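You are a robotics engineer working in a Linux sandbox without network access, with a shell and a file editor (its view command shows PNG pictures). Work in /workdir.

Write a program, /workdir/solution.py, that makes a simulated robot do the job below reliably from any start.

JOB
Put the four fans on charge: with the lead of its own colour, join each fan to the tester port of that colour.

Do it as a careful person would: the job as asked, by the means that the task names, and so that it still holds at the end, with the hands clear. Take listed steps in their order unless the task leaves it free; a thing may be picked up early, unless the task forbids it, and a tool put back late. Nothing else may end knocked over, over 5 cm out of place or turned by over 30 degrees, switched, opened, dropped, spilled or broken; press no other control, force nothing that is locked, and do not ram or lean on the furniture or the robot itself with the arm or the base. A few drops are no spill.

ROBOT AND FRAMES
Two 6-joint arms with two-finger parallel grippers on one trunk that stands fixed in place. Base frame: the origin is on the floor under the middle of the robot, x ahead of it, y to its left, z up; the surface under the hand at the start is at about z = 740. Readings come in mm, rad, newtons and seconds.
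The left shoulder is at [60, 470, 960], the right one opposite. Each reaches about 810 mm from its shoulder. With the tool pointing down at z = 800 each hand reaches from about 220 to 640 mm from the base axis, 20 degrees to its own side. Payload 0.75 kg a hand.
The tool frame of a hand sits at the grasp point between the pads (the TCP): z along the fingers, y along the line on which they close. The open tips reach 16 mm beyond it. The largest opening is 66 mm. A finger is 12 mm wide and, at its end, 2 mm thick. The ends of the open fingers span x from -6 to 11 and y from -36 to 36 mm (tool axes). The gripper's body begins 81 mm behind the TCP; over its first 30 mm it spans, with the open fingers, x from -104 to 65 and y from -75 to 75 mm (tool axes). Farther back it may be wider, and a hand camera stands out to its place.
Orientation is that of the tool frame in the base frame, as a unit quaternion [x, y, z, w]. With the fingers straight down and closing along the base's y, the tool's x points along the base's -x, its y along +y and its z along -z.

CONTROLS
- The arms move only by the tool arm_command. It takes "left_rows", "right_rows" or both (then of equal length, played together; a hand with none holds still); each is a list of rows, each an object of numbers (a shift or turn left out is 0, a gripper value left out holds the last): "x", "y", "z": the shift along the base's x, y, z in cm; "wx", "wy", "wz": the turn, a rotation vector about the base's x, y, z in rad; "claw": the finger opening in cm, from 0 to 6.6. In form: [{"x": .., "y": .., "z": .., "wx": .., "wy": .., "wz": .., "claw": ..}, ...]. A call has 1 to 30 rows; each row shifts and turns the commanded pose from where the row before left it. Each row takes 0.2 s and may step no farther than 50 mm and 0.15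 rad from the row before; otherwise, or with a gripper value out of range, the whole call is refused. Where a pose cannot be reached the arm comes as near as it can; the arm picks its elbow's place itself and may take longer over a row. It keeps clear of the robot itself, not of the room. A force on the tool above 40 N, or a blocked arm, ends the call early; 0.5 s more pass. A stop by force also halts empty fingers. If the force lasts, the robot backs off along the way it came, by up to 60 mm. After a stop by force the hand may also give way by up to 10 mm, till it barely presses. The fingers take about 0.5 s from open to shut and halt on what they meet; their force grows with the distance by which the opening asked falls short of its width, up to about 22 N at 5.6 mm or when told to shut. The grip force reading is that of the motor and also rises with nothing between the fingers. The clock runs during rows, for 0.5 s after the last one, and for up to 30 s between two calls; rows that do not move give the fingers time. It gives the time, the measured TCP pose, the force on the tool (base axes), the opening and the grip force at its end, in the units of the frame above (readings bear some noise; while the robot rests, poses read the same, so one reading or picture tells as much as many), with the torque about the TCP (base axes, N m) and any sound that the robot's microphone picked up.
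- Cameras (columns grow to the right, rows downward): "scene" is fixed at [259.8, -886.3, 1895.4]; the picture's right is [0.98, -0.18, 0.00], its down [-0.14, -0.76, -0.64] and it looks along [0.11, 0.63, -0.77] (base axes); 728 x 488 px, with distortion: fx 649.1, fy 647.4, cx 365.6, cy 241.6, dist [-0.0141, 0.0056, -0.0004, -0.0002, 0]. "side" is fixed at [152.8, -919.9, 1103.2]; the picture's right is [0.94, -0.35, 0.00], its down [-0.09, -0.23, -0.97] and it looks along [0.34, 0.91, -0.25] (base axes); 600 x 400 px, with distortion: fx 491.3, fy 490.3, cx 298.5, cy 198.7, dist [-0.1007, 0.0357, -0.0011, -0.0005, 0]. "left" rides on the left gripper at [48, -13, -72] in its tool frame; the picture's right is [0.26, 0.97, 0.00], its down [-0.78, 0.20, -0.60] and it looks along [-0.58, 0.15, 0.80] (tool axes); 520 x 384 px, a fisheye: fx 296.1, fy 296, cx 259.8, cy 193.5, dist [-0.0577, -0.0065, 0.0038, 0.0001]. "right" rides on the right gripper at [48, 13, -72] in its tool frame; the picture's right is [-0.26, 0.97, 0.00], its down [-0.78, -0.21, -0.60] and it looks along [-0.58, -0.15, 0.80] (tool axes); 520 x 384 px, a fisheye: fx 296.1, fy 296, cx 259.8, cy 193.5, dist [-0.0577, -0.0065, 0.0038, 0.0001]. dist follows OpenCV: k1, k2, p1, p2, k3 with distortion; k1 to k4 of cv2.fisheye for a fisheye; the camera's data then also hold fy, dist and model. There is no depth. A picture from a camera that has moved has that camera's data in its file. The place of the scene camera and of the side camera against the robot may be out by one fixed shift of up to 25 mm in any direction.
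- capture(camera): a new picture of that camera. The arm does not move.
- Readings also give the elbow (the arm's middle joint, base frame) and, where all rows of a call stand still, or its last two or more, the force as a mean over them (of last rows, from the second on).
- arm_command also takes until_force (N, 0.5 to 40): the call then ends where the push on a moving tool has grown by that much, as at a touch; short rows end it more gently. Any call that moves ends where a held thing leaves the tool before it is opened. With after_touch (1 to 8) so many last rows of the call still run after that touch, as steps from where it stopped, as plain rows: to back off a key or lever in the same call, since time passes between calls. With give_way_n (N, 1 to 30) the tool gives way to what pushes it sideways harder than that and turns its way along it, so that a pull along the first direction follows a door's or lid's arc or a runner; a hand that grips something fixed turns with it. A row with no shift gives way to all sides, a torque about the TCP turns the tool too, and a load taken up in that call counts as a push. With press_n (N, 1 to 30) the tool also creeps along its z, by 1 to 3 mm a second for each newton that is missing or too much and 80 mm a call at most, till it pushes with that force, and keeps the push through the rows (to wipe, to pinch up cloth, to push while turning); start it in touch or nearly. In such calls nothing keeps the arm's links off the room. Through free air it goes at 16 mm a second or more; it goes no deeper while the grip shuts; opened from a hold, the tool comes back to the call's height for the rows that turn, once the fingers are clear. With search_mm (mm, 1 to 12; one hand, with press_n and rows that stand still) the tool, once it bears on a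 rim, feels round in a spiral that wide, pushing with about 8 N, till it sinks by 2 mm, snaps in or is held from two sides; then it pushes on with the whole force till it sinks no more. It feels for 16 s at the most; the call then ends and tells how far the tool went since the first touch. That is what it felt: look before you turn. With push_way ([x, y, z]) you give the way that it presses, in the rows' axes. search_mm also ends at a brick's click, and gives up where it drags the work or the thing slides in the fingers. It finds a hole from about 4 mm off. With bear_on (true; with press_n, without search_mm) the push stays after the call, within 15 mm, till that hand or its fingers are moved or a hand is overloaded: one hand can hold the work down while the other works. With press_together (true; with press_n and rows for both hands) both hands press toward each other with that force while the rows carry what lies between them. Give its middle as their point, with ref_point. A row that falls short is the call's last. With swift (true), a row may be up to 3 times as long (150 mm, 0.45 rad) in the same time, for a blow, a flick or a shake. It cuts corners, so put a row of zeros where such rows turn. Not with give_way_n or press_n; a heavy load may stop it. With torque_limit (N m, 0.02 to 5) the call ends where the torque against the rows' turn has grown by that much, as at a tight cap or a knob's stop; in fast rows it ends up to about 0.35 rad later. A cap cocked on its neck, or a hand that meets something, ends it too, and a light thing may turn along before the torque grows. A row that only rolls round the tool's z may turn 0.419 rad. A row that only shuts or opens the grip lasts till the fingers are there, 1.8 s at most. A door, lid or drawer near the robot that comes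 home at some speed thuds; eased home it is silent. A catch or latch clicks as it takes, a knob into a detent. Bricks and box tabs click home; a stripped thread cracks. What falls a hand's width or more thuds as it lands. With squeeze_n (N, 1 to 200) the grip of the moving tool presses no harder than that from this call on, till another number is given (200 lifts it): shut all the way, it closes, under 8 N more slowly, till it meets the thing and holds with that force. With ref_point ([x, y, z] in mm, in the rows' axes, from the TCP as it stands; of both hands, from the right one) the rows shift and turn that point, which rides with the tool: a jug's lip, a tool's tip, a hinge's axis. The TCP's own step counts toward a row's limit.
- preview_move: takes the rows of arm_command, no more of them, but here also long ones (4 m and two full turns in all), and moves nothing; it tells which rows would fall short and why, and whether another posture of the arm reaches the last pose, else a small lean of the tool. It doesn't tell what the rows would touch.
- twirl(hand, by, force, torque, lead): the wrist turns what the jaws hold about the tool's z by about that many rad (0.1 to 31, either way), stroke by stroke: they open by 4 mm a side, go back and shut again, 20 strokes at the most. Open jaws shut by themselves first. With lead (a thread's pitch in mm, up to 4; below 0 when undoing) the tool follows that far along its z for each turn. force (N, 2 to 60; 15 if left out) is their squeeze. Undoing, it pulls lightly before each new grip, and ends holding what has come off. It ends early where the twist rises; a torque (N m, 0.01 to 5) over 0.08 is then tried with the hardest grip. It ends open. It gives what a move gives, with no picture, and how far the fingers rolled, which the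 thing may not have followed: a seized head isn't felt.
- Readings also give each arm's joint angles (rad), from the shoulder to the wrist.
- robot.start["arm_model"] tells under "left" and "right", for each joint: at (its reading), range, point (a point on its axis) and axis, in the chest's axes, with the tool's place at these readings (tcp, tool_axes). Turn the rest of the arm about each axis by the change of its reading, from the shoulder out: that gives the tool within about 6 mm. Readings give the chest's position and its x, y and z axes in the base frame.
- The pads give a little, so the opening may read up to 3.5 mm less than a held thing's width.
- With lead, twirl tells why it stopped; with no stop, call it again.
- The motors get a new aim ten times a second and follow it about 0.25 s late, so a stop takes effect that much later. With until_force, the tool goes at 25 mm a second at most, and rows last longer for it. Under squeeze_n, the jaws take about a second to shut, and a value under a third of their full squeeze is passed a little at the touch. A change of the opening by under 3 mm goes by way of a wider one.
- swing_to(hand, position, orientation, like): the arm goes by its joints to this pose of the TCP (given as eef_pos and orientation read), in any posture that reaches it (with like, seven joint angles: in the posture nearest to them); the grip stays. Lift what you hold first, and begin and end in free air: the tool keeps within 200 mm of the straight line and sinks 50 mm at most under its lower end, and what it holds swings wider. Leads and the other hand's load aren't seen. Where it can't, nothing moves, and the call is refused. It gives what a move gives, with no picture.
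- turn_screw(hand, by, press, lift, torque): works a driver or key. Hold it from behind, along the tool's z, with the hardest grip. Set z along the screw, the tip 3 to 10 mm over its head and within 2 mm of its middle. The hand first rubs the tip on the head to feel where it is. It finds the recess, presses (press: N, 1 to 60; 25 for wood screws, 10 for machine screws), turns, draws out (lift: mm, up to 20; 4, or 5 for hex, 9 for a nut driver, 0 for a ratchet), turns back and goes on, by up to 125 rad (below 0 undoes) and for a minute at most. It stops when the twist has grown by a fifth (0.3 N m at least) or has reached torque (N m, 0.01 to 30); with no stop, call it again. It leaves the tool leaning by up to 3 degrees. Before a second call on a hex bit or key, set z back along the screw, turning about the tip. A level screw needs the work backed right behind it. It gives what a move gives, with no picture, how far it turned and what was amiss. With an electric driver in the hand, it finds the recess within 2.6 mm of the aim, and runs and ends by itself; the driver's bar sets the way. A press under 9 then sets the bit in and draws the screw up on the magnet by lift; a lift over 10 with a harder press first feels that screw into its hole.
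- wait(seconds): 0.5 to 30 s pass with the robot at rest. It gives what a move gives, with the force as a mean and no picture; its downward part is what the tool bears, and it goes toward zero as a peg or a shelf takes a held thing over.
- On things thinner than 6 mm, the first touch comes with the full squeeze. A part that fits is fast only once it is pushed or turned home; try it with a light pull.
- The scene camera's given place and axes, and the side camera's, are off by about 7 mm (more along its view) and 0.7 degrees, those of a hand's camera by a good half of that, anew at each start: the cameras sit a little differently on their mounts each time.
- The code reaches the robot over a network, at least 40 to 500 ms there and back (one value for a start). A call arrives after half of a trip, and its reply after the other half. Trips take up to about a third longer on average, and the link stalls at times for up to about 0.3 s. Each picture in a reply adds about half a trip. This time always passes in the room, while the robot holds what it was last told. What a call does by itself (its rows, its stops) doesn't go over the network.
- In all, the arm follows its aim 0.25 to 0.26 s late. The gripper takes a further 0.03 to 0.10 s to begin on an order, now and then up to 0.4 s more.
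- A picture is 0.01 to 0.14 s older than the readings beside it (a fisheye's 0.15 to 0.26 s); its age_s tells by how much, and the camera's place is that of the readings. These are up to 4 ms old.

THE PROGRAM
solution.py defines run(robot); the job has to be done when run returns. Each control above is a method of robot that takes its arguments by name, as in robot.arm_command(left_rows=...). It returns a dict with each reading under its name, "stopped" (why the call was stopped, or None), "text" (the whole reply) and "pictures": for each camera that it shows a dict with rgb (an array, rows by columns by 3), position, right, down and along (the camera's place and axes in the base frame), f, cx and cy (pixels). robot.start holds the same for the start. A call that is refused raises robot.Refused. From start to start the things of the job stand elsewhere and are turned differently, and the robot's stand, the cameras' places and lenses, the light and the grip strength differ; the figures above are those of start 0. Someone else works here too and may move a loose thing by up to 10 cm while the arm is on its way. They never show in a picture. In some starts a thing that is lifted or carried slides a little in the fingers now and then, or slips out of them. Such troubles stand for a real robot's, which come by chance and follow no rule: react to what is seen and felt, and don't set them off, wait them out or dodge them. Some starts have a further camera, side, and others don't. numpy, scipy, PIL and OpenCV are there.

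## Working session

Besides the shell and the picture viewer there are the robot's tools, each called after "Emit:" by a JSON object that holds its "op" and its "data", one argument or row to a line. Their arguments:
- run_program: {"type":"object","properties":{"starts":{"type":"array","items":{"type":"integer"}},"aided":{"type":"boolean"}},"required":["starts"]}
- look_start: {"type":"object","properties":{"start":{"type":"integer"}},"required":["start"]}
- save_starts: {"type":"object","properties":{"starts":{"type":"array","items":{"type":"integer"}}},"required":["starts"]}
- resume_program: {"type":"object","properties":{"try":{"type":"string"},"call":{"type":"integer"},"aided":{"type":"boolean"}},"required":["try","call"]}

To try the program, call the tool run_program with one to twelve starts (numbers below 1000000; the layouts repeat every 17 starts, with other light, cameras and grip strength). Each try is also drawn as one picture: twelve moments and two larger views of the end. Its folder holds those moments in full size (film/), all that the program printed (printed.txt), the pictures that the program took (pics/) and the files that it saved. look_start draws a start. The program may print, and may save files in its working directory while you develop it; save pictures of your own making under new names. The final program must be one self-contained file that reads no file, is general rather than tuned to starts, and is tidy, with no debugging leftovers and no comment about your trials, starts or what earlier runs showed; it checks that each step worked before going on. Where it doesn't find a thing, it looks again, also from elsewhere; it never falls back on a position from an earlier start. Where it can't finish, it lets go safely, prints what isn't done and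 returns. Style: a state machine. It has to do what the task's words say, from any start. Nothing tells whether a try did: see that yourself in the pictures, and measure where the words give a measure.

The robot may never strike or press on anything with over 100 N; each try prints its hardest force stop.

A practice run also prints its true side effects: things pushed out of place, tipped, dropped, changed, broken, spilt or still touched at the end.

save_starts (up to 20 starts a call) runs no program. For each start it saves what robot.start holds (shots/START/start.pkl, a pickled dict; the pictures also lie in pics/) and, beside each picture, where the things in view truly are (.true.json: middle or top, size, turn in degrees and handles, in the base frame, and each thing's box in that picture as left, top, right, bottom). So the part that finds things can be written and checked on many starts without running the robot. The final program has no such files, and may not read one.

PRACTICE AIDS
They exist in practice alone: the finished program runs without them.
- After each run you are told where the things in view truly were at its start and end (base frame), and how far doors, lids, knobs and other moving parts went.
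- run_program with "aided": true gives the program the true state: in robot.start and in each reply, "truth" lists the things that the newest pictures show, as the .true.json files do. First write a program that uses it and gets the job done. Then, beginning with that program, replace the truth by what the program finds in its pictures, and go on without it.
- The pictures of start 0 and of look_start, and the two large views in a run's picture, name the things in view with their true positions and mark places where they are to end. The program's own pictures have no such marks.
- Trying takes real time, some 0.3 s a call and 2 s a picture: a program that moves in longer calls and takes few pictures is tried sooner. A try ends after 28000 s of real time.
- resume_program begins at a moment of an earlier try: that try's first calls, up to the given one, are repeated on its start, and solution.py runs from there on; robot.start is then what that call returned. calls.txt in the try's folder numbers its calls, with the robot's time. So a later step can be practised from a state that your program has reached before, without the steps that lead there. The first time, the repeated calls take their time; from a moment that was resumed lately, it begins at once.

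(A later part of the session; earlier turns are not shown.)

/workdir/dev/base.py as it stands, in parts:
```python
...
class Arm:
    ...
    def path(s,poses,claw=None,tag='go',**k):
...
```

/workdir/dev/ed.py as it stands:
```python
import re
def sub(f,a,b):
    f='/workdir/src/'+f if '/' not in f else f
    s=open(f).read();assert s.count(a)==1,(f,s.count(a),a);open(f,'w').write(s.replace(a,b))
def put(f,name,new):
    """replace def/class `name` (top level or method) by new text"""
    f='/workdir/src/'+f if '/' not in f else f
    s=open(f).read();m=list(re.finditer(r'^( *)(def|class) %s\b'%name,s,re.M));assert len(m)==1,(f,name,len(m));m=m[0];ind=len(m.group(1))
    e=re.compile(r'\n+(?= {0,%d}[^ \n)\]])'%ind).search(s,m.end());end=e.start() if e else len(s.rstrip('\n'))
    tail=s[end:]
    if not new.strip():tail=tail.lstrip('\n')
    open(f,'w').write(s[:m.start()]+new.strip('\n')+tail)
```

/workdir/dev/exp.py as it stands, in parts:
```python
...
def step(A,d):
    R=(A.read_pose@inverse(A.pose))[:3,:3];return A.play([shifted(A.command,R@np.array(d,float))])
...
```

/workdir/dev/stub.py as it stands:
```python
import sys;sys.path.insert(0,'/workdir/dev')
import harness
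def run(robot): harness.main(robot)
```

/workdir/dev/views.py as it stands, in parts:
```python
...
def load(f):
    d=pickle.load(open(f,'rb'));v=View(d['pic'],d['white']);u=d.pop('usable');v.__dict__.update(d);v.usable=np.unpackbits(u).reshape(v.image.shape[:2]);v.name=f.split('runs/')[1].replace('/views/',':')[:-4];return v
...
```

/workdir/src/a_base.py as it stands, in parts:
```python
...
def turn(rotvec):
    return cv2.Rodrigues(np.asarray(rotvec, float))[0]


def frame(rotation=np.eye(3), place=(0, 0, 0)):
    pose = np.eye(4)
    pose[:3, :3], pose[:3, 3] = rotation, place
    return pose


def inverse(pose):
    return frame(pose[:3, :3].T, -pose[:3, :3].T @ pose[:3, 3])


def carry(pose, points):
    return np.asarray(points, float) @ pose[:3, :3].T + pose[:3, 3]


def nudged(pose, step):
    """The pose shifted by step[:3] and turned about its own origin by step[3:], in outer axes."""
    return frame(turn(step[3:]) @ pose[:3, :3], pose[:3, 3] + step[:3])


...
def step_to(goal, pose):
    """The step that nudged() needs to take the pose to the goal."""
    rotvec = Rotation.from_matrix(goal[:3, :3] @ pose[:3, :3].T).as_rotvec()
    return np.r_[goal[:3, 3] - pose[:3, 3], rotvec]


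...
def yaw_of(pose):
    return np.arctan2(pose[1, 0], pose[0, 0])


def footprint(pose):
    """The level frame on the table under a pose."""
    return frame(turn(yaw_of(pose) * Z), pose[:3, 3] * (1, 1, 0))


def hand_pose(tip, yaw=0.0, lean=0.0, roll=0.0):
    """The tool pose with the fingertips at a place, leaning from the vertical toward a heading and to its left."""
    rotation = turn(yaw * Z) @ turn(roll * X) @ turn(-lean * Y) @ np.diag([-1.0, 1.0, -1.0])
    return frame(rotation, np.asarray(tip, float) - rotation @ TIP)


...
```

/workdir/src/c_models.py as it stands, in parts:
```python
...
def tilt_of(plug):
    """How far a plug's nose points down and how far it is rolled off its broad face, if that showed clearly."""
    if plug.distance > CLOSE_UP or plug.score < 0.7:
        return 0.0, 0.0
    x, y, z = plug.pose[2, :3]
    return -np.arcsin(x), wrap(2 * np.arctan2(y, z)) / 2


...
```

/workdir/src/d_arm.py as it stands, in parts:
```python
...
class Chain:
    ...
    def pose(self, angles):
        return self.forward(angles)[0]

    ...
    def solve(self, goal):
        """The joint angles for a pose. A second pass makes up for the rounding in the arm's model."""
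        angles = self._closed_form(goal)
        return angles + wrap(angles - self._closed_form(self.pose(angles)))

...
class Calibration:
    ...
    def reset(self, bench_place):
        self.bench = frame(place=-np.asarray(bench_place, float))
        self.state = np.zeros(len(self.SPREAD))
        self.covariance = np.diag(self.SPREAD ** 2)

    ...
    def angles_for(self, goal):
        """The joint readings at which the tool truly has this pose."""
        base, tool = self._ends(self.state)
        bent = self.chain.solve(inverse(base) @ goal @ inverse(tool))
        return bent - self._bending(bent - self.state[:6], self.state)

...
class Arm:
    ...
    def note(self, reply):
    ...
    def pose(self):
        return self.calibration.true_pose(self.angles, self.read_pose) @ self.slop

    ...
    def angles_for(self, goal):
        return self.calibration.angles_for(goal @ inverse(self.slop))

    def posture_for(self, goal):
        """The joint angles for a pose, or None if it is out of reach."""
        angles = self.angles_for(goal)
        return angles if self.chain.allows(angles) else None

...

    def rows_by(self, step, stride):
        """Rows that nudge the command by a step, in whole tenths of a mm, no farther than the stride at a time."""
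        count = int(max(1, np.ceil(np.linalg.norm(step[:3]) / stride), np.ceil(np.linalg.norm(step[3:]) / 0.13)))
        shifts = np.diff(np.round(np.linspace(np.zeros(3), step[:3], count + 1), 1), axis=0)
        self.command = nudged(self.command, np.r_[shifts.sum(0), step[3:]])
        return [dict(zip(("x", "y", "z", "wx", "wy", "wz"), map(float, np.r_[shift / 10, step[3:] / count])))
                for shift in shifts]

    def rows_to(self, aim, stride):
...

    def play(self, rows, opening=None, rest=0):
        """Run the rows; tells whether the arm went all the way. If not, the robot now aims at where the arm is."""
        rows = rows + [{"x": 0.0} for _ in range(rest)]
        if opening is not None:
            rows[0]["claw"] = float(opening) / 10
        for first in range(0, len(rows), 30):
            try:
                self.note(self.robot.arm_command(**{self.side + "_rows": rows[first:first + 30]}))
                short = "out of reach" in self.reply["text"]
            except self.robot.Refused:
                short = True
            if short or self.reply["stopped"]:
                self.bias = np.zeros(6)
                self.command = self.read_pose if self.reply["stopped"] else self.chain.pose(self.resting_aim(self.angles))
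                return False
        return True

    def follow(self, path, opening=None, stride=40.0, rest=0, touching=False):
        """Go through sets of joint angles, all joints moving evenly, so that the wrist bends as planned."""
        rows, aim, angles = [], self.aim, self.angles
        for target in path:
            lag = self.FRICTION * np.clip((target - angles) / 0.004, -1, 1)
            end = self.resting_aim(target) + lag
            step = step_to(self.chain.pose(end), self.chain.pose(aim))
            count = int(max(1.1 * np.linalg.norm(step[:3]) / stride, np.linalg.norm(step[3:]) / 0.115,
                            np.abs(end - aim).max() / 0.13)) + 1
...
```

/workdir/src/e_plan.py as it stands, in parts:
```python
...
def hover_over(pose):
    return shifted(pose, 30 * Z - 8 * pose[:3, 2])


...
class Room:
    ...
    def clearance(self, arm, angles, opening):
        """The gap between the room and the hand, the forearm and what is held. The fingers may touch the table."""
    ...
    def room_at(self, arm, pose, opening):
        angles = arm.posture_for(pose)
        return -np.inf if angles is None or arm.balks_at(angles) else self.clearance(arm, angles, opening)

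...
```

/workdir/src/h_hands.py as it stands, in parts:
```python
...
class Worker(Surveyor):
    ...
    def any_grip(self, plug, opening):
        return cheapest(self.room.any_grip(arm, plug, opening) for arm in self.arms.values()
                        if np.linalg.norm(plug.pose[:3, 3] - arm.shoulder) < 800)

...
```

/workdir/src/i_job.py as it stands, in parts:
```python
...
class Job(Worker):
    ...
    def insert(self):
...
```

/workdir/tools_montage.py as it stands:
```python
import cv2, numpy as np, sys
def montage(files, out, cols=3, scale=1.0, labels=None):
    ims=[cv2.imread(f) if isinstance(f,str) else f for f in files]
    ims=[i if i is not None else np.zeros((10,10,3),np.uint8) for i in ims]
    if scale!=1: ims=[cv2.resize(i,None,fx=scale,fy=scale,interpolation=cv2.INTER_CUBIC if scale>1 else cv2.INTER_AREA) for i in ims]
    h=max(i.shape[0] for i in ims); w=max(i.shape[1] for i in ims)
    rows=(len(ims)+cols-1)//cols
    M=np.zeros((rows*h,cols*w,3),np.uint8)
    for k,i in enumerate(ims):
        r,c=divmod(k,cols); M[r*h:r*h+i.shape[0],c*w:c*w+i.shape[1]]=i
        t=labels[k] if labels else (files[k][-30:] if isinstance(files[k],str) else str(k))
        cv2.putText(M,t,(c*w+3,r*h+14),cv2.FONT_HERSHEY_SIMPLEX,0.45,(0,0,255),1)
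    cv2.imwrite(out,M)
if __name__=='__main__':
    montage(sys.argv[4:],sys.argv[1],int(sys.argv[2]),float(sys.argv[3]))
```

```bash
cd /workdir; bash dev/brief.sh 044_start86 | cut -c1-300; bash dev/brief.sh 044_start91 | cut -c1-300;  bash dev/brief.sh 044_start85 | cut -c1-300; bash dev/brief.sh 044_start88 | cut -c1-300
```

```text
#### 044_start86
.........
48 pw(0.0) A48[pw -64,408,4 y-2]. pick51[-59,409,4 y-2 s1.00 del l] g14.9 IN
75 gw(0.0)......... A95[gw 172,141,4 y38] A95[gn 172,141,4 y38]
95 gw(4.0).. A99[gw 172,141,4 y38] A99[gn 172,141,4 y38]
99 yw(0.0) A99[yw -88,-203,3 y-17]. A102[yw -73,-156,3 y-19]. pick104[-74,-158,3 y-18 s1.00 del r] g15.0 IN
128 bw(0.0) A128[bw 90,-363,3 y28]. pick130[91,-363,5 y27 s1.00 del r] g14.7 IN
155 gw(8.0)... A162[gw 147,183,5 y43]. A166[gw 146,176,5 y44 p-13 r0] A166[gn 172,139,4 y38]..
173 yn(0.0) A173[yn -90,-196,4 y-29]. pick175[-88,-205,3 y-17 s1.00 del r] g11.8 MISS IN
216 bn(0.0) A216[bn 16,-312,6 y-42]. A218[bn -9,-283,4 y-44]. pick220[-8,-283,4 y-44 s1.00 del r] g11.7 IN
243 gn(0.0) A243[gn 172,141,4 y38] A243[gw 172,141,4 y38].
246 gn(4.0). A248[gn 173,141,4 y38] A248[gw 173,141,4 y38].
250 pn(0.0) A250[pn -91,249,4 y71]. pick253[-92,249,5 y71 s1.00 del l] g12.1 IN
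276 gn(8.0) A276[gn 172,141,4 y39] A276[gw 172,141,4 y39] inspect276 shows:pwT shows:ywT shows:bwT finish281
Not done: the wide plug of the green lead is not in its socket.
Not done: the narrow plug of the green lead is not in its socket.
END seated 6 calls 282 t 496.1 {('green', 'wide'): 12.5, ('yellow', 'wide'): 0.5, ('blue', 'narrow'): 0.5, ('green', 'narrow'): 12}
#### 044_start91
........
45 gw(0.0) A45[gw 46,321,5 y13]. pick48[46,319,4 y13 s1.00 del l] g15.0 IN
73 pw(0.0) A73[pw 149,364,4 y18]. pick75[150,364,5 y18 s0.97 del l] g14.6 IN
99 yw(0.0) A99[yw 10,-255,3 y26]. pick102[12,-253,4 y25 s1.00 del r] g14.9 !116:reach goFAIL[-67, -125, 26] relocate116 handy[-60,-250 y90] gomiss[4, 2, 10]
123 yw(1.5). A125[yw -60,-248,3 y81]. pick127[-59,-246,7 y79 s0.92 del r] NOSTRADDLE
145 yw(2.5). A147[yw -61,-249,5 y81]. pick149[-59,-246,7 y79 s0.92 del r] NOSTRADDLE
167 yw(3.5) gomiss[-6, 6, -4]. A169[yw -61,-249,10 y82 p-8 r-68]. free171[-60,-247,4 y79 s0.92 fre r] drag[-73, -203]
175 yw(4.0). A177[yw -81,-206,3 y86] gomiss[-4, -7, -2]. pick179[-80,-203,6 y84 s0.92 del r] NOSTRADDLE
197 yw(5.0) gomiss[-7, 5, -4]. A199[yw -81,-206,3 y86]. pick201[-80,-203,6 y84 s0.92 del r] NOSTRADDLE
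219 yw(6.0) gomiss[-6, 4, -5]. A221[yw -79,-207,3 y84]. free223[-78,-207,4 y82 s0.92 fre r] drag[-70, -117]
227 yw(6.5). A229[yw -74,-126,4 y88]. pick231[-74,-124,6 y87 s0.92 del r] g15.2 gomiss[-7, 1, -4] IN
255 bw(0.0) A255[bw 90,-368,4 y-1]. pick257[96,-366,5 y-1 s1.00 del r] NOSTRADDLE
275 bw(1.0). A277[bw 92,-365,5 y-1]. pick279[96,-366,5 y-1 s1.00 del r] g14.9 IN.
315 gn(0.0) A315[gn -51,205,4 y46]. pick318[-50,208,3 y49 s0.96 del l] g12.6 !327:STOP goFAIL[-16, 53, 126].
332 gn(0.5) A332[gn -42,194,5 y48]. pick334[-42,195,5 y48 s0.88 del l] g11.7 MISS IN
375 bn(0.0) A375[bn 22,-338,6 y-49]. pick378[23,-340,5 y-50 s0.82 del r] g12.1 IN
402 yn(0.0) A402[yn -4,-277,4 y-19]. pick404[-1,-279,3 y-24 s1.00 del r] g11.9 MISS IN
447 pn(0.0) A447[pn -36,236,4 y118]. A450[pn -38,217,7 y76 p-2 r88]. pick452[-37,216,7 y76 p3 r90 s0.70 del l] g7.3 A462[pn -37,216,8 y74 p1 r86]. pick469[-40,217,8 y63 p0 r90 s0.92 rel l] g7.4@-11 relocate479 wring.
494 pn(1.2) A494[pn -89,293,5 y48]. pick496[-90,294,3 y47 s1.00 rel l] g11.6 relocate504 handy[-35,325 y68].
512 pn(1.7) A512[pn -43,315,4 y41]. pick514[-43,316,3 y42 s1.00 del l] g11.8 IN inspect539 shows:gwT shows:pwT shows:ywT shows:bwT finish544
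END seated 8 calls 545 t 935.7 {('yellow', 'wide'): 6.5, ('blue', 'wide'): 1, ('green', 'narrow'): 0.5, ('purple', 'narrow'): 1.7}
#### 044_start85
.....
41 gw(0.0) A41[gw 51,325,4 y33]. pick44[54,325,4 y33 s0.92 del l] g14.8 IN
68 pw(0.0) A68[pw -27,419,4 y4]. pick70[-26,419,5 y4 s0.83 del l] g15.0 IN
94 yw(0.0) A94[yw -93,-151,4 y38]. pick97[-89,-149,3 y38 s1.00 del r] g15.0 IN
121 bw(0.0) A121[bw 168,-394,3 y-28]. pick123[169,-395,4 y-28 s0.89 del r] g14.7 IN.....
169 yn(0.0) A169[yn -59,-188,4 y18]. pick171[-57,-187,2 y18 s1.00 del r] g11.9 IN
196 bn(0.0) A196[bn 8,-285,4 y-38]. pick198[-8,-271,3 y-39 s0.72 del r] g11.9 IN
222 pn(0.0) A222[pn -50,288,7 y59 p0 r92]. pick225[-52,284,13 y61 p10 r-83 s0.72 del l] g7.2 A240[pn -51,282,14 y65 p14 r-78]. pick247[-52,284,16 y59 p16 r82 s0.77 rel l] g7.3 relocate255 wring.
271 pn(0.7) A271[pn -130,396,5 y62]. pick273[-130,396,4 y62 s0.88 del l] g11.7 IN
297 gn(0.0) A297[gn 16,264,4 y68]. pick300[17,264,6 y69 p19 r8 s0.84 del l] g12.1 BADHOLD320[5,0 p-27] relocate320 handy[-60,300 y68].
328 gn(1.5) A328[gn -70,272,7 y66 p2 r102]. pick330[-70,272,8 y67 p3 r100 s0.92 del l] g7.5 A340[gn -70,271,8 y66 p2 r101]. pick342[-68,270,8 y65 p4 r98 s0.92 rel l] g7.2 relocate350 wring.
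365 gn(2.2) A365[gn -151,412,5 y82]. pick368[-151,412,7 y81 p0 r-44 s0.92 rel l] g14.0 relocate376 wring.
391 gn(2.7) A391[gn -86,394,8 y74]. pick396[-84,395,8 y72 p1 r-45 s0.92 del l] g11.5@-40 IN inspect429 shows:gwT shows:pwT shows:ywT shows:bwT finish434
END seated 8 calls 435 t 836.5 {('purple', 'narrow'): 0.7, ('green', 'narrow'): 2.7}
#### 044_start88
....
37 gw(0.0) A37[gw 173,206,5 y-24].. pick44[170,206,6 y-24 s1.00 rel l] g15.1@-11 draw_out relocate54 handy[115,300 y-22]
60 gw(0.5). A62[gw 117,314,11 y-50 p-2 r-61]. pick64[120,310,8 y-49 p4 r89 s0.80 del l] g7.8 A74[gw 121,310,9 y-49 p4 r89]. pick76[123,315,7 y-49 p0 r88 s0.86 rel l] g7.5 relocate84 wring
98 gw(1.2). A100[gw 51,305,10 y-52 p18 r54]. pick103[52,302,12 y-54 p16 r57 s0.92 del l] gFAIL0.3@39
125 gw(2.2). A127[gw 79,315,4 y-68]. pick130[77,311,9 y-56 p19 r7 s0.78 del l] g15.0 MISS IN
166 pw(0.0). A168[pw 52,439,4 y-23]. pick170[54,437,4 y-23 s0.97 del l] g14.9 !179:STOP
181 pw(0.5) gomiss[-5, 0, -7]. A183[pw 50,435,5 y-25]. pick185[51,434,4 y-25 s0.97 del l] g15.0 MISS IN
221 yw(0.0) A221[yw 32,-265,4 y-12]. free225[42,-248,4 y-12 s0.61 fre r] drag[116, -298]
229 yw(0.5). A231[yw 52,-254,4 y-16]. free233[55,-252,2 y-16 s0.75 fre r] drag[128, -302]
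237 yw(1.0). A239[yw 68,-256,3 y-16]. free241[70,-255,3 y-17 s0.89 fre r] drag[110, -340]
245 yw(1.5). A247[yw 102,-316,2 y-30]. pick249[100,-316,8 y-27 s0.89 del r] g14.8 IN
273 bw(0.0) A273[bw 104,-398,3 y-34]. pick275[103,-396,4 y-35 s1.00 del r] g15.4 IN..
309 bn(0.0) A309[bn -5,-341,5 y-54]. pick312[-4,-342,3 y-54 s1.00 del r] g11.8 IN
336 yn(0.0) A336[yn -34,-255,4 y-20]. pick338[-32,-255,3 y-19 s0.97 del r] g11.7 IN
362 pn(0.0) A362[pn -51,333,4 y56]. pick366[-51,333,7 y56 p5 r-25 s0.92 del l] g12.0@-13 IN
392 gn(0.0) A392[gn -12,410,4 y130]. pick394[-11,408,4 y126 s0.89 del l] g12.3 IN inspect419 shows:gwT shows:pwT shows:ywT shows:bwT finish424
END seated 8 calls 425 t 726.2 {('green', 'wide'): 2.2, ('purple', 'wide'): 0.5, ('yellow', 'wide'): 1.5}
```

```bash
cd /workdir && grep -n "straddle\|== pick" runs/044_start91/out.txt | cut -c1-220 | head -32; grep -B6 -A4 "call 327" runs/044_start91/out.txt | cut -c1-220; grep -B5 -A4 "call 179" runs/044_start88/out.txt | cut -c1-220; sed -n '179p' runs/044_start88/calls.txt | cut -c1-300;  sed -n '326,328p' runs/044_start91/calls.txt | cut -c1-300; cat dev/crop.py
```

```text
24:== pick call 48 t=82 ('green', 'wide') sb 0.0 gw [ 45.9 319.3   4.2] ypr[13.1  0.6 -0.1] s1.00 d114 deliver left c0.4
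25:  straddle gw [ 46.8 319.8   4.8] ypr[12.4  0.6 -0.4] s0.94 d89 tip [ 46.89 320.3    3.16] rel [0.22 0.48 3.16] F [-6.6  1.6 13.9]
48:== pick call 75 t=120 ('purple', 'wide') sb 0.0 pw [150.2 363.7   4.6] ypr[18.1  0.   0.1] s0.97 d119 deliver left c0.5
49:  straddle pw [150.8 363.8   4.7] ypr[18.  -1.   0.5] s0.83 d89 tip [149.08 363.96   1.76] rel [-1.58  0.67  1.76] F [-7.5  0.   9.1]
71:== pick call 102 t=166 ('yellow', 'wide') sb 0.0 yw [  11.7 -253.1    3.8] ypr[25.4 -0.7 -0.5] s1.00 d118 deliver right c1.7
72:  straddle yw [  12.3 -253.9    4.8] ypr[25.  -0.  -0.3] s1.00 d91 tip [  10.09 -252.42    1.79] rel [-1.39  2.29  1.79] F [-10.7  -7.   15.1]
87:== pick call 127 t=219 ('yellow', 'wide') sb 1.5 yw [ -58.9 -246.     7. ] ypr[78.8  9.   2.4] s0.92 d112 deliver right c0.4
88:  straddle None tip [ -49.56 -237.81   26.53] rel None F [ 2.1  3.  -1.9]
95:== pick call 149 t=251 ('yellow', 'wide') sb 2.5 yw [ -59.  -246.     7.1] ypr[78.8  9.1  2.1] s0.92 d113 deliver right c0.4
96:  straddle None tip [ -51.22 -238.14   27.23] rel None F [ 2.4  1.4 -2.9]
113:== pick call 179 t=297 ('yellow', 'wide') sb 4.0 yw [ -79.6 -203.     6.4] ypr[84.3  8.6  0.2] s0.92 d111 deliver right c0.5
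114:  straddle None tip [ -73.74 -197.19   25.59] rel None F [ 1.   1.2 -2.3]
122:== pick call 201 t=328 ('yellow', 'wide') sb 5.0 yw [ -79.8 -202.8    6.4] ypr[84.4  8.5  0.2] s0.92 d112 deliver right c0.4
123:  straddle None tip [ -65.27 -195.7    26.25] rel None F [ 1.2  2.  -2.6]
139:== pick call 231 t=376 ('yellow', 'wide') sb 6.5 yw [ -73.6 -124.3    6. ] ypr[86.6  9.   0.7] s0.92 d113 deliver right c0.5
140:  straddle yw [ -73.4 -125.6    5.7] ypr[86.5  9.6 -0. ] s0.95 d89 tip [ -71.14 -125.52    2.54] rel [ 0.18 -2.3   2.54] F [-0.5 -0.9  3.1]
163:== pick call 257 t=418 ('blue', 'wide') sb 0.0 bw [  96.4 -365.8    4.6] ypr[-0.6  0.2 -0.2] s1.00 d118 deliver right c0.5
164:  straddle None tip [ 100.18 -365.98   21.13] rel None F [ 3.7  1.8 -3.6]
171:== pick call 279 t=449 ('blue', 'wide') sb 1.0 bw [  95.6 -365.9    4.8] ypr[-0.7  0.8 -0.5] s1.00 d114 deliver right c0.5
172:  straddle bw [  94.7 -366.     5.8] ypr[-1.2  1.3 -0.9] s0.83 d90 tip [  93.7  -364.96    2.05] rel [-1.01  1.05  2.05] F [-9.4 -4.5 11.6]
196:== pick call 318 t=515 ('green', 'narrow') sb 0.0 gn [-49.7 208.5   2.8] ypr[48.7  0.7 -0.1] s0.96 d119 deliver left c1.3
197:  straddle gn [-48.9 210.1   2.5] ypr[48.1 -1.  -1.7] s0.60 d89 tip [-53.31 211.55   0.55] rel [-1.87  4.28  0.55] F [-5.5  5.6 12.9]
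209:== pick call 334 t=543 ('green', 'narrow') sb 0.5 gn [-42.3 194.6   4.7] ypr[48.4  1.1  0. ] s0.88 d117 deliver left c1.9
210:  straddle gn [-41.6 196.5   3.3] ypr[48.2  0.2 -1.5] s0.76 d90 tip [-45.3  197.58   0.65] rel [-1.69  3.47  0.65] F [-5.6  5.2 12.3]
249:== pick call 378 t=612 ('blue', 'narrow') sb 0.0 bn [  23.3 -340.5    4.8] ypr[-49.5   0.5  -0.6] s0.82 d112 deliver right c0.4
250:  straddle bn [  22.5 -340.3    5.4] ypr[-49.5   1.1  -2.4] s0.68 d89 tip [  25.1  -338.47    1.55] rel [0.3  3.21 1.55] F [-1.   1.6  7.7]
273:== pick call 404 t=652 ('yellow', 'narrow') sb 0.0 yn [  -1.4 -278.7    3. ] ypr[-23.5  -0.4   0.2] s1.00 d117 deliver right c0.4
274:  straddle yn [  -2.1 -277.6    4.7] ypr[-24.4   0.8  -1.4] s1.00 d91 tip [  -4.61 -278.1     0.93] rel [-2.11 -1.47  0.93] F [-5.  -4.9 10.6]
312:== pick call 452 t=734 ('purple', 'narrow') sb 0.5 pn [-37.1 216.4   6.7] ypr[75.5  2.6 89.6] s0.70 d114 deliver left c2.7
313:  straddle pn [-37.2 215.7   8. ] ypr[74.5  1.3 86.3] s0.70 d87 tip [-38.77 215.24   0.59] rel [-0.82  1.4   0.59] F [-3.8  4.1  8. ]
317:== pick call 469 t=781 ('purple', 'narrow') sb 0.7 pn [-39.5 217.1   8.5] ypr[62.8  0.4 90.4] s0.92 d116 relocate left c1.3
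318:  straddle pn [-38.1 218.5   8.2] ypr[63.  -0.7 89. ] s1.00 d89 tip [-43.8  218.66   4.06] rel [-2.48  5.18  4.06] F [-7.3  3.8 14.9]
  look 318 eye [-76. 131.  90.] gn -49,208,48 s0.96
== pick call 318 t=515 ('green', 'narrow') sb 0.0 gn [-49.7 208.5   2.8] ypr[48.7  0.7 -0.1] s0.96 d119 deliver left c1.3
  straddle gn [-48.9 210.1   2.5] ypr[48.1 -1.  -1.7] s0.60 d89 tip [-53.31 211.55   0.55] rel [-1.87  4.28  0.55] F [-5.5  5.6 12.9]
  grasp True w 12.6 hand roll 0
  lifted w 12.6 [1.  0.  4.3] ypr[0.  0.6 0. ]
== deliver call 326 t=524 ('green', 'narrow') sb 0.0 
   !call 327 stopped stopped in row 7 (left hand): the held thing left the tool; the commanded pose is now the measured one heard None 
  go left False goal [-16.  53. 126.] miss [  37. -152.  -44.] q [ 1.01  0.15  1.95 -0.52  1.36  2.23]
== choose call 330 t=531 ('green', 'narrow') sb 0.5 
  look_at [-55. 205.]
  look 332 eye [-107.  209.  245.] gn -42,194,48 s0.94 | pn -36,235,117 s1.00
  look 170 eye [-33. 462.  87.] pw 53,437,-22 s0.97
== pick call 170 t=318 ('purple', 'wide') sb 0.0 pw [ 53.6 437.    4. ] ypr[-23.    0.4   0.3] s0.97 d122 deliver left c0.5
  straddle pw [ 53.9 437.    4.8] ypr[-22.2   1.4   0.5] s0.95 d96 tip [ 52.7  437.27   1.32] rel [-1.16 -0.22  1.32] F [-6.4  1.2  7.5]
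  grasp True w 14.9 hand roll 0
  lifted w 0.0 [-0.1  0.   4.7] ypr[ 0.   1.7 -0. ]
   !call 179 stopped stopped in row 2 (left hand): the held thing left the tool; the commanded pose is now the measured one heard None 
== choose call 181 t=331 ('purple', 'wide') sb 0.5 
== find call 181 t=331 ('purple', 'wide') sb 0.5 
  look_at [ 45. 440.]
  go left True goal [ 19. 420. 150.] miss [-5. -0. -7.] q [-0.01  0.55  1.3   0.    1.58  0.05]
179 328.1 s arm_command
326 524.3 s arm_command
327 527.6 s arm_command
328 528.6 s arm_command
import sys,glob,cv2;sys.path.insert(0,'/workdir')
from tools_montage import montage
# crop.py run cols scale x0 y0 x1 y1 calls...
d=glob.glob('/workdir/runs/%s*'%sys.argv[1])[0];cols=int(sys.argv[2]);sc=float(sys.argv[3]);x0,y0,x1,y1=map(int,sys.argv[4:8])
fs=[glob.glob('%s/dbg/%04d_*'%(d,int(n)))[0] for n in sys.argv[8:]]
montage([cv2.imread(f)[y0:y1,x0:x1] for f in fs],'/workdir/v/m.png',cols,sc,labels=[f.split('/')[-1][:-4] for f in fs])
```

```bash
cd /workdir && ls runs/044_start91/dbg | tr '\n' ' ' | cut -c1-900; echo; cat > dev/t37.py <<'E'
import sys;sys.path.insert(0,'/workdir/dev')
from lib import *
for f in sorted(glob.glob('/workdir/runs/%s/views/*_pick.pkl'%sys.argv[1])):
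    d=pickle.load(open(f,'rb'))
    if 'plug' not in d: continue
    tool=d['pose']@inverse(d['mount']);p=d['plug']
    print(f[-13:-9],p[:2],'s%.2f'%p.score,'rel',carry(inverse(footprint(p.pose)),carry(tool,TIP)),'plug z %.1f'%p.pose[2,3],np.degrees(tilt_of(p)),'roll %.2f'%tool[2,1],d['opening'])
E
python3 dev/t37.py 044_start91; sed -n '128,134p' runs/044_start91/calls.txt
```

```text
0008_prepare.jpg 0010_prepare.jpg 0012_prepare.jpg 0014_prepare.jpg 0021_prepare.jpg 0023_prepare.jpg 0025_prepare.jpg 0027_prepare.jpg 0030_survey.jpg 0032_survey.jpg 0034_survey.jpg 0036_survey.jpg 0039_survey.jpg 0041_survey.jpg 0043_survey.jpg 0045_survey.jpg 0048_approach.jpg 0052_pick.jpg 0058_insert.jpg 0061_insert.jpg 0075_approach.jpg 0079_pick.jpg 0085_insert.jpg 0088_insert.jpg 0102_approach.jpg 0106_pick.jpg 0111_pick.jpg 0125_find.jpg 0127_approach.jpg 0131_pick.jpg 0136_pick.jpg 0141_pick.jpg 0147_find.jpg 0149_approach.jpg 0153_pick.jpg 0158_pick.jpg 0163_pick.jpg 0169_find.jpg 0171_approach.jpg 0177_find.jpg 0179_approach.jpg 0183_pick.jpg 0188_pick.jpg 0193_pick.jpg 0199_find.jpg 0201_approach.jpg 0205_pick.jpg 0210_pick.jpg 0215_pick.jpg 0221_find.jpg 0223_approach.jpg 0229_find.jpg 0231_approach.jpg 0235_pick.jpg 0241_insert.jpg 0244_insert.jpg 0257_approach.jpg 0261_p

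0052 ('green', 'wide') s0.94 rel [-0.37  0.42  3.22] plug z 4.8 [ 0.64 -0.44] roll -0.00 33.3
0079 ('purple', 'wide') s0.83 rel [-2.07  0.7   1.83] plug z 4.7 [-0.99  0.49] roll -0.01 33.3
0106 ('yellow', 'wide') s1.00 rel [-7.19 -0.23  1.57] plug z 4.4 [-0.03 -0.25] roll 0.00 32.9
0111 ('yellow', 'wide') s1.00 rel [-1.6   1.9   1.93] plug z 4.8 [-0.01 -0.26] roll 0.01 33.0
0131 ('yellow', 'wide') s1.00 rel [ 5.69 -5.35  5.75] plug z 7.5 [9.87 2.27] roll -0.04 32.8
0136 ('yellow', 'wide') s1.00 rel [ 6.3  -6.62 14.19] plug z 6.9 [9.29 2.86] roll -0.04 32.8
0141 ('yellow', 'wide') s1.00 rel [ 5.05 -5.25  4.9 ] plug z 7.4 [9.8  2.49] roll -0.03 32.8
0153 ('yellow', 'wide') s0.95 rel [ 5.89 -5.13  6.6 ] plug z 7.4 [9.76 2.35] roll -0.03 33.1
0158 ('yellow', 'wide') s1.00 rel [ 3.08 -4.61  9.52] plug z 7.1 [9.59 2.38] roll -0.03 33.1
0163 ('yellow', 'wide') s0.97 rel [ 5.65 -4.03  5.34] plug z 7.6 [10.2   1.79] roll -0.03 33.1
0183 ('yellow', 'wide') s0.94 rel [ 6.   -5.04  4.98] plug z 6.5 [9.33 0.39] roll -0.03 33.1
0188 ('yellow', 'wide') s1.00 rel [ 4.64 -5.06 16.49] plug z 6.3 [8.94 0.65] roll -0.04 33.1
0193 ('yellow', 'wide') s0.92 rel [ 4.23 -4.63  4.92] plug z 6.5 [9.72 0.35] roll -0.02 33.1
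0205 ('yellow', 'wide') s1.00 rel [ 3.38 -7.13  2.49] plug z 7.4 [ 9.74 -0.13] roll -0.04 33.1
0210 ('yellow', 'wide') s1.00 rel [  7.01 -12.25  15.61] plug z 7.0 [7.5  0.16] roll -0.07 33.1
0215 ('yellow', 'wide') s1.00 rel [ 3.91 -8.2   2.4 ] plug z 7.3 [10.09  0.4 ] roll -0.05 33.1
0235 ('yellow', 'wide') s0.95 rel [-0.56 -2.71  1.9 ] plug z 5.7 [ 9.62 -0.01] roll -0.02 33.0
0261 ('blue', 'wide') s0.84 rel [3.82 2.08 2.02] plug z 5.1 [ 0.45 -0.76] roll 0.00 33.3
0266 ('blue', 'wide') s0.86 rel [2.76 1.79 1.97] plug z 5.1 [ 0.55 -0.96] roll 0.00 33.1
0271 ('blue', 'wide') s0.89 rel [3.01 1.52 2.09] plug z 5.3 [ 0.39 -0.69] roll 0.00 33.0
0283 ('blue', 'wide') s0.84 rel [3.83 1.82 2.26] plug z 4.8 [ 0.17 -0.23] roll 0.01 32.9
0288 ('blue', 'wide') s0.86 rel [ 8.81  3.79 10.63] plug z 5.7 [ 1.93 -1.71] roll 0.01 32.9
0293 ('blue', 'wide') s0.83 rel [-0.77  1.17  2.03] plug z 5.8 [ 1.29 -0.95] roll -0.01 32.4
0322 ('green', 'narrow') s0.60 rel [-2.47  4.79  0.79] plug z 2.5 [0. 0.] roll 0.01 29.4
0338 ('green', 'narrow') s0.76 rel [-2.68  3.86  0.98] plug z 3.3 [ 0.21 -1.49] roll 0.01 29.2
0382 ('blue', 'narrow') s0.68 rel [0.34 3.41 1.32] plug z 5.4 [0. 0.] roll 0.00 30.0
0408 ('yellow', 'narrow') s0.74 rel [2.7  2.32 1.68] plug z 4.8 [ 0.82 -1.81] roll 0.01 29.6
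0413 ('yellow', 'narrow') s1.00 rel [-2.13 -1.16  1.03] plug z 4.7 [ 0.8  -1.45] roll -0.00 29.4
0456 ('purple', 'narrow') s0.70 rel [-1.39  2.41  0.98] plug z 8.0 [0. 0.] roll 0.00 29.8
0473 ('purple', 'narrow') s1.00 rel [-3.27  6.11  3.88] plug z 8.2 [-0.7  89.01] roll -0.18 34.6
0500 ('purple', 'narrow') s0.79 rel [-5.39  3.59 -0.01] plug z 3.1 [-1.07 -0.75] roll 0.00 24.4
0518 ('purple', 'narrow') s0.82 rel [-1.83  1.06  0.66] plug z 4.0 [-0.46 -2.16] roll -0.00 29.8
128 222.2 s arm_command
129 223.5 s arm_command
130 225.2 s arm_command
131 225.4 s capture
132 226.5 s arm_command
133 227.7 s arm_command
134 228.8 s arm_command
```

```bash
cd /workdir && cat > solution.py <<'E'
import sys;sys.path.insert(0,'/workdir/dev')
from lib import *
def run(robot):
    f=open('out.txt','w',buffering=1)
    arm=Arm(robot,'right');arm.calibration.reset(np.zeros(3))
    def tour(tag):
        out=[]
        for p in ((330,-200,860),(400,-330,800),(320,-120,900),(300,-250,800)):
            g=hand_pose(p,0.2,LEAN);arm.follow([arm.angles_for(g)],rest=1,touching=True);out.append(step_to(g,arm.pose)*(1,1,1,1000,1000,1000))
        print(tag,np.round(out,1),file=f)
    tour('sync')
    g=hand_pose((250,-75,767),0,LEAN);arm.follow([arm.angles_for(hand_pose((330,-75,790),0,LEAN)),arm.angles_for(hand_pose((330,-75,767),0,LEAN)),arm.angles_for(g)]);print(arm.reply['text'][:700],file=f)
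    tour('after refusal')
    arm.follow([arm.angles_for(hand_pose((330,-75,790),0,LEAN)),arm.angles_for(hand_pose((330,-75,767),0,LEAN)),arm.angles_for(g)])
    before=arm.read_pose
    try:
        r=robot.swing_to(hand='right',position=arm.reply['right_eef_pos'],orientation=arm.reply['right_orientation'],like=arm.reply['right_joint angles'])
        print(r['text'][:500],file=f);arm.note(r);print('moved',step_to(arm.read_pose,before),file=f);arm.command=before
    except robot.Refused as e: print('REF',e,file=f)
    tour('after swing')
    r=robot.arm_command(right_rows=[{'z':1.0}],until_force=0.5);print(r['text'][:300],r['stopped'],file=f)
E
```

```text
(no output)
```

Emit:
{"op": "run_program", "data": {
  "starts": [0]
}}

```text
start 0: the program ran to its end; ended at 33 s after 16 calls; force stops 0; side effects: none; picture: runs/045_start0/film.png
truly, at the start (base frame, mm): purple lead middle [317.0, 387.0, 742.0]; purple wide plug middle [434.0, 418.0, 744.0], turned -86.0 degrees; purple narrow plug middle [436.0, 370.0, 744.0], turned -86.0 degrees; green lead middle [428.0, 239.0, 742.0]; green wide plug middle [514.0, 325.0, 744.0], turned -56.0 degrees; green narrow plug middle [540.0, 285.0, 744.0], turned -56.0 degrees; yellow lead middle [291.0, -243.0, 742.0]; yellow wide plug middle [370.0, -151.0, 744.0], turned -52.0 degrees; yellow narrow plug middle [399.0, -190.0, 744.0], turned -52.0 degrees; blue lead middle [513.0, -358.0, 742.0]; blue wide plug middle [629.0, -392.0, 744.0], turned -118.0 degrees; blue narrow plug middle [606.0, -434.0, 744.0], turned -118.0 degrees; hand fan middle [555.0, 159.0, 898.0], turned -90.0 degrees; hand fan middle [555.0, 53.0, 898.0], turned -90.0 degrees; hand fan middle [555.0, -159.0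, 898.0], turned -90.0 degrees; hand fan middle [555.0, -53.0, 898.0], turned -90.0 degrees
truly, at the end (base frame, mm): purple lead middle [317.0, 387.0, 742.0]; purple wide plug middle [434.0, 418.0, 744.0], turned -86.0 degrees; purple narrow plug middle [436.0, 370.0, 744.0], turned -86.0 degrees; green lead middle [428.0, 239.0, 742.0]; green wide plug middle [514.0, 325.0, 744.0], turned -56.0 degrees; green narrow plug middle [540.0, 285.0, 744.0], turned -56.0 degrees; yellow lead middle [291.0, -243.0, 742.0]; yellow wide plug middle [370.0, -151.0, 744.0], turned -52.0 degrees; yellow narrow plug middle [399.0, -190.0, 744.0], turned -52.0 degrees; blue lead middle [513.0, -358.0, 742.0]; blue wide plug middle [629.0, -392.0, 744.0], turned -118.0 degrees; blue narrow plug middle [606.0, -434.0, 744.0], turned -118.0 degrees; hand fan middle [555.0, 159.0, 898.0], turned -90.0 degrees; hand fan middle [555.0, 53.0, 898.0], turned -90.0 degrees; hand fan middle [555.0, -159.0, 898.0], turned -90.0 degrees; hand fan middle [555.0, -53.0, 898.0], turned -90.0 degrees
```

```bash
cd /workdir && cat runs/045*/out.txt; cp dev/stub.py solution.py
```

```text
sync [[ 1.   1.4 -2.  -1.5  5.4 -0.3]
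 [ 1.5 -0.6  0.8 -1.7 -2.9  3.5]
 [ 1.8 -1.5 -2.4 -5.9  3.  -5.8]
 [-2.4 -0.1 -4.1 -8.1  2.8  1.9]]
clock: 11.6
left_eef_pos: [396.1, 196.7, 991.7]
left_orientation: [0.001, 1.0, 0.004, -0.004]
left_ft_force: [0.4, 0.2, -0.1]
left_wrist_torque: [-0.05, -0.07, 0.01]
left_width: 66.2
left_finger_force: 0.1
left_joint angles: [0.682, 0.274, 0.0, 1.436, 0.0, 1.443, 0.681]
left_elbow: [169.0, 382.8, 1230.6]
right_eef_pos: [279.8, -73.7, 778.4]
right_orientation: [0.005, 0.961, -0.004, 0.275]
right_ft_force: [6.1, 5.6, -4.4]
right_wrist_torque: [-0.01, 0.02, -0.18]
right_width: 66.2
right_finger_force: 0.0
right_joint angles: [1.292, 0.597, 0.0, 1.829, -0.843, 0.752, 1.944]
right_elbow: [118.8, -261.9, 1173.8]
right hand out of reach, approached as far as the arm can: row 11 (row 11: the arm wou
after refusal [[  1.6  -0.7 -10.1  -7.1   1.   -8.3]
 [  6.3   1.1  -6.4  -1.7  -8.7  -9.2]
 [  2.7  -0.3  -3.6   0.7  -2.1 -12.5]
 [  0.8   3.2 -10.7 -11.4   0.5  -7.5]]
clock: 23.9
left_eef_pos: [396.1, 197.0, 991.5]
left_orientation: [0.001, 1.0, 0.004, -0.004]
left_ft_force: [0.2, 0.2, -0.4]
left_wrist_torque: [0.0, 0.03, -0.01]
left_width: 66.2
left_finger_force: 0.0
left_joint angles: [0.682, 0.274, 0.0, 1.436, 0.0, 1.445, 0.681]
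left_elbow: [169.0, 382.8, 1230.6]
right_eef_pos: [279.4, -83.0, 786.4]
right_orientation: [0.027, 0.961, -0.001, 0.275]
right_ft_force: [1.7, -0.5, -0.5]
right_wrist_torque: [-0.03, -0.01, -0.13]
right_width: 66.2
right_finger_for
moved [ 1.6  -1.   -0.3   0.    0.   -0.01]
after swing [[ -2.9  -3.9 -12.9 -22.4  -0.6   1.8]
 [ -1.8  -2.9  -8.7 -20.6  -4.8   4.3]
 [ -1.   -2.2  -7.  -12.4   4.9  -5.7]
 [  0.   -5.2 -12.8 -23.    5.7   1.8]]
clock: 33.4
left_eef_pos: [396.1, 197.1, 991.4]
left_orientation: [0.001, 1.0, 0.004, -0.004]
left_ft_force: [-0.3, 0.3, 0.9]
left_wrist_torque: [0.02, -0.03, 0.01]
left_width: 66.2
left_finger_force: 0.0
left_joint angles: [0.682, 0.274, 0.0, 1.436, 0.0, 1.445, 0.681]
left_elbow: [169.0, 382.8, 123 stopped in row 1 (right hand): the force on the tool changed by as much as was asked; the commanded pose now lies on the row's line, as far along as the tool got
```

```bash
cd /workdir && cat > /tmp/e2.py <<'E'
import sys;sys.path.insert(0,'/workdir/dev')
from ed import *
put('d_arm.py','rows_by','''
    def rows_by(self, step, stride):
        """Rows that nudge the command by a step, in whole tenths of a mm, no farther than the stride at a time."""
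        count = int(max(1, np.ceil(np.linalg.norm(step[:3]) / stride), np.ceil(np.linalg.norm(step[3:]) / 0.13)))
        shifts = np.diff(np.round(np.linspace(np.zeros(3), step[:3], count + 1), 1), axis=0)
        self.command = nudged(self.command, np.r_[shifts.sum(0), step[3:]])
        return [np.r_[shift, step[3:] / count] for shift in shifts]
''')
put('d_arm.py','play','''
    def play(self, rows, opening=None, rest=0):
        """Run the rows, but not such as the robot foresees falling short. Tells whether the arm went all the way."""
        rows = rows + rest * [PAUSE]
        claw = {} if opening is None else {"claw": float(opening) / 10}
        for first in range(0, len(rows), 30):
            part = rows[first:first + 30]
            order = {self.side + "_rows": [dict(zip(ROW_KEYS, map(float, row / ROW_UNITS)), **claw) for row in part]}
            try:
                far = np.linalg.norm(np.cumsum(part, 0)[:, :3], axis=1).max() > 15
                refused = far and "fall short" in self.robot.preview_move(**order)["text"]
                if not refused:
                    self.note(self.robot.arm_command(**order))
            except self.robot.Refused:
                refused = True
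            if refused:
                for row in rows[first:][::-1]:
                    self.command = nudged(self.command, -row)
                self.refused.append(self.chain.solve(self.command))
                return False
            if self.reply["stopped"] or "out of reach" in self.reply["text"]:
                self.command, self.bias = self.read_pose, np.zeros(6)
                return False
        return True
''')
E
sed -n '/def follow/,/def move/p' src/d_arm.py; cat > dev/t38.py <<'E'
import sys;sys.path.insert(0,'/workdir/dev')
from lib import *
job,name=pickle.load(open('/workdir/runs/044_start86/ck/0166.pkl','rb'))
arm=job.arms['left'];room=job.room
for plug in [p for p in job.map.plugs if p.colour=='green']:
    print(plug[:2],plug.pose[:3,3],np.degrees(yaw_of(plug.pose)))
    res=[]
    for yaw,lean,roll in product(np.arange(-180,180,15),np.arange(-0.6,0.9,0.15),np.arange(-0.9,0.91,0.15)):
        pose=hand_pose(plug.pose[:3,3]*(1,1,0)+9*Z,np.radians(yaw),lean,roll)
        q=arm.posture_for(pose)
        if q is None: continue
        qh=arm.posture_for(hover_over(pose))
        res.append((room.clearance(arm,q,0),-99 if qh is None else room.clearance(arm,qh,0),yaw,lean,roll))
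    res.sort(key=lambda r:-min(r[:2]));print(len(res));print(np.array(res[:12]))
E
python3 dev/t38.py; for r in 18 52; do ls -d runs/*start$r; done; bash dev/brief.sh 028_start52 | head -8 | cut -c1-250
```

```text
    def follow(self, path, opening=None, stride=40.0, rest=0, touching=False):
        """Go through sets of joint angles, all joints moving evenly, so that the wrist bends as planned."""
        rows, aim, angles = [], self.aim, self.angles
        for target in path:
            lag = self.FRICTION * np.clip((target - angles) / 0.004, -1, 1)
            end = self.resting_aim(target) + lag
            step = step_to(self.chain.pose(end), self.chain.pose(aim))
            count = int(max(1.1 * np.linalg.norm(step[:3]) / stride, np.linalg.norm(step[3:]) / 0.115,
                            np.abs(end - aim).max() / 0.13)) + 1
            rows += [{"x": 0.0}] if rows else []
            for between in np.linspace(aim, end, count + 1)[1:]:
                rows += self.rows_to(between, 48)
            aim, angles = end, target
        done = self.play(rows, opening, rest)
        if done and not touching:
            self.learn_bias(angles, 0.4 * (np.abs(lag) >= self.FRICTION))
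        if not (done or self.reply["stopped"]):
            self.refused += [self.angles, angles]
        return done

    def move(self, *goals, **options):
runs/023_start18
runs/028_start52
#### 028_start52
.........
52 pw(0.0) A52[pw -65,409,4 y-2]. pick55[-62,409,4 y-2 s1.00 del l] g15.0 IN
78 gw(0.0)...... A92[gw 149,180,3 y43]. free94[146,180,2 y43 s0.79 fre l] drag[136, 273]
98 gw(0.5).. A102[gw 152,246,4 y34]. pick104[153,244,5 y34 s0.93 rel l] g15.2 draw_out relocate113 handy[45,399 y90]
119 gw(1.0). A121[gw 74,425,6 y163]. A124[gw -19,483,4 y151]. shows:gwT pick126[-19,483,4 y151 s0.91 del l] g12.0 relocate139 handy[-80,475 y158]
145 gw(2.0). A147[gw 83,433,4 y154]. pick149[84,433,5 y152 s0.76 del l] g15.0 IN
179 yw(0.0) A179[yw -74,-159,4 y-17]. pick182[-73,-157,3 y-18 s1.00 del r] g15.0 IN
```

```bash
cd /workdir && cat > dev/t38.py <<'E'
import sys;sys.path.insert(0,'/workdir/dev')
from lib import *
job,name=pickle.load(open('/workdir/runs/044_start86/ck/0166.pkl','rb'))
arm=job.arms['left'];room=job.room
for place,y in (((146,182,4.5),43),((170.5,143,4),38)):
    plug=Plug('green','wide',frame(turn(np.radians(y)*Z),place))
    g=room.any_grip(arm,plug,0);print(place,g and (g.cost,room.room_at(arm,g.pose,0)))
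    res=[]
    for yaw,lean,roll in product(np.arange(-180,180,15),np.arange(-0.6,0.9,0.15),np.arange(-0.9,0.91,0.15)):
        pose=hand_pose(plug.pose[:3,3]*(1,1,0)+9*Z,np.radians(yaw),lean,roll)
        q=arm.posture_for(pose)
        if q is None: continue
        qh=arm.posture_for(hover_over(pose))
        res.append((room.clearance(arm,q,0),-99 if qh is None else room.clearance(arm,qh,0),yaw,lean,roll,*q))
    res.sort(key=lambda r:-min(r[:2]));print(len(res));print(np.array(res[:14]))
E
python3 dev/t38.py; grep -A12 "== approach call 162" runs/044_start86/out.txt | cut -c1-200; python3 dev/crop.py 044_start86 2 0.6 0 0 1040 768 95 166
```

```text
(146, 182, 4.5) (np.float64(4.657945858952871), np.float64(6.024386157966095))
1143
[[ 14.46  19.62   0.     0.    -0.75   0.16   1.15   0.84   0.79   1.22  -0.25]
 [ 14.46  21.12   0.     0.    -0.6    0.21   1.13   0.8    0.62   1.22  -0.11]
 [ 14.24  21.58 -15.     0.15  -0.75   0.16   1.19   0.77   0.79   1.28  -0.42]
 [ 12.26  15.22  15.    -0.15  -0.75   0.16   1.12   0.9    0.83   1.17  -0.1 ]
 [ 11.47  18.23  15.    -0.15  -0.6    0.2    1.13   0.81   0.64   1.21   0.08]
 [  9.92  19.87   0.     0.    -0.9    0.13   1.19   0.84   0.96   1.26  -0.37]
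 [  8.27  12.13 -30.     0.3   -0.6    0.19   1.15   0.79   0.68   1.24  -0.58]
 [  8.22  10.79  30.    -0.3   -0.75   0.15   1.1    0.99   0.9    1.11   0.01]
 [  8.18  15.12  30.    -0.3   -0.6    0.19   1.12   0.86   0.7    1.18   0.23]
 [  7.87  12.57   0.     0.    -0.45   0.25   1.14   0.74   0.44   1.25   0.02]
 [  6.48  17.66 -15.     0.3   -0.75   0.16   1.05   1.06   0.92   1.04  -0.59]
 [  6.42  14.76  15.    -0.15  -0.9    0.13   1.14   0.96   1.01   1.17  -0.28]
 [  6.28  13.63   0.     0.15  -0.9    0.14   1.06   1.12   1.09   1.04  -0.54]
 [  6.22  13.16   0.     0.15  -0.75   0.18   1.02   1.11   0.9    0.97  -0.4 ]]
(170.5, 143, 4) None
814
[[   9.18   10.15  150.     -0.45    0.75    0.21    1.18    0.84    0.93    1.11    2.47]
 [   3.21   11.07 -180.     -0.15    0.75    0.25    1.09    0.98    0.86    0.96    2.86]
 [   3.11   10.09 -180.     -0.15    0.9     0.21    1.12    1.      1.07    1.      2.7 ]
 [   2.41   15.56   75.     -0.6    -0.3     0.25    1.19    0.74    0.69    1.11    1.08]
 [   2.3     4.93   60.     -0.45   -0.45    0.26    1.16    0.77    0.64    1.06    0.83]
 [   5.91    1.72  165.     -0.3     0.75    0.23    1.12    0.93    0.89    1.02    2.66]
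 [   1.66   15.9   165.     -0.3     0.9     0.19    1.18    0.89    1.05    1.1     2.58]
 [   0.56    9.39   45.     -0.45   -0.75    0.2     1.19    0.82    0.94    1.07    0.25]
 [  -0.4     6.36   60.     -0.6    -0.6     0.21    1.19    0.82    0.91    1.07    0.53]
 [  -0.47    4.49   75.     -0.45   -0.3     0.29    1.12    0.81    0.52    1.02    1.21]
 [  -0.51    5.29  135.     -0.6     0.6     0.21    1.18    0.83    0.9     1.11    2.24]
 [  -0.28   -0.78  -90.      0.75    0.15    0.24    1.15    0.83    0.81    1.06   -1.87]
 [   0.21   -1.81  150.     -0.45    0.6     0.24    1.11    0.92    0.81    1.      2.48]
 [  -2.07    8.28   90.     -0.6    -0.15    0.27    1.13    0.82    0.64    1.03    1.4 ]]
== approach call 162 t=277 ('green', 'wide') sb 8.0 gw [147.  182.7   4.8] ypr[43.  -0.   0.3] s0.90 d338
  look 166 eye [208. 234. 111.] gn 171,139,38 s0.85 | gw 145,176,43 s0.67
== approach call 166 t=298 ('green', 'wide') sb 8.5 gw [145.6 176.4   5.4] ypr[ 43.5 -12.7  -0.1] s0.67 d135
== approach call 166 t=298 ('green', 'wide') sb 8.5 gn [171.9 139.2   4.5] ypr[38.1 -0.1 -0.1] s0.85 d147
== choose call 166 t=298 ('green', 'wide') sb 12.5 
  look_at [180. 155.]
  look 170 eye [ 23. 327. 233.] gn 172,141,38 s0.84 | gn 148,178,44 s0.48
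  look_at [ 105. -390.]
  look 173 eye [  55. -373.  247.] bn 16,-312,-42 s0.97
== find call 173 t=325 ('yellow', 'narrow') sb 0.0 
== approach call 173 t=325 ('yellow', 'narrow') sb 0.0 yn [ -90.3 -195.7    4.2] ypr[-28.8   0.4  -0.4] s0.54 d593
  look 175 eye [-157. -141.   84.] yn -87,-204,-17 s1.00
== pick call 175 t=331 ('yellow', 'narrow') sb 0.0 yn [ -87.8 -204.6    2.6] ypr[-17.1  -0.3   0.2] s1.00 d124 deliver right c0.5
```

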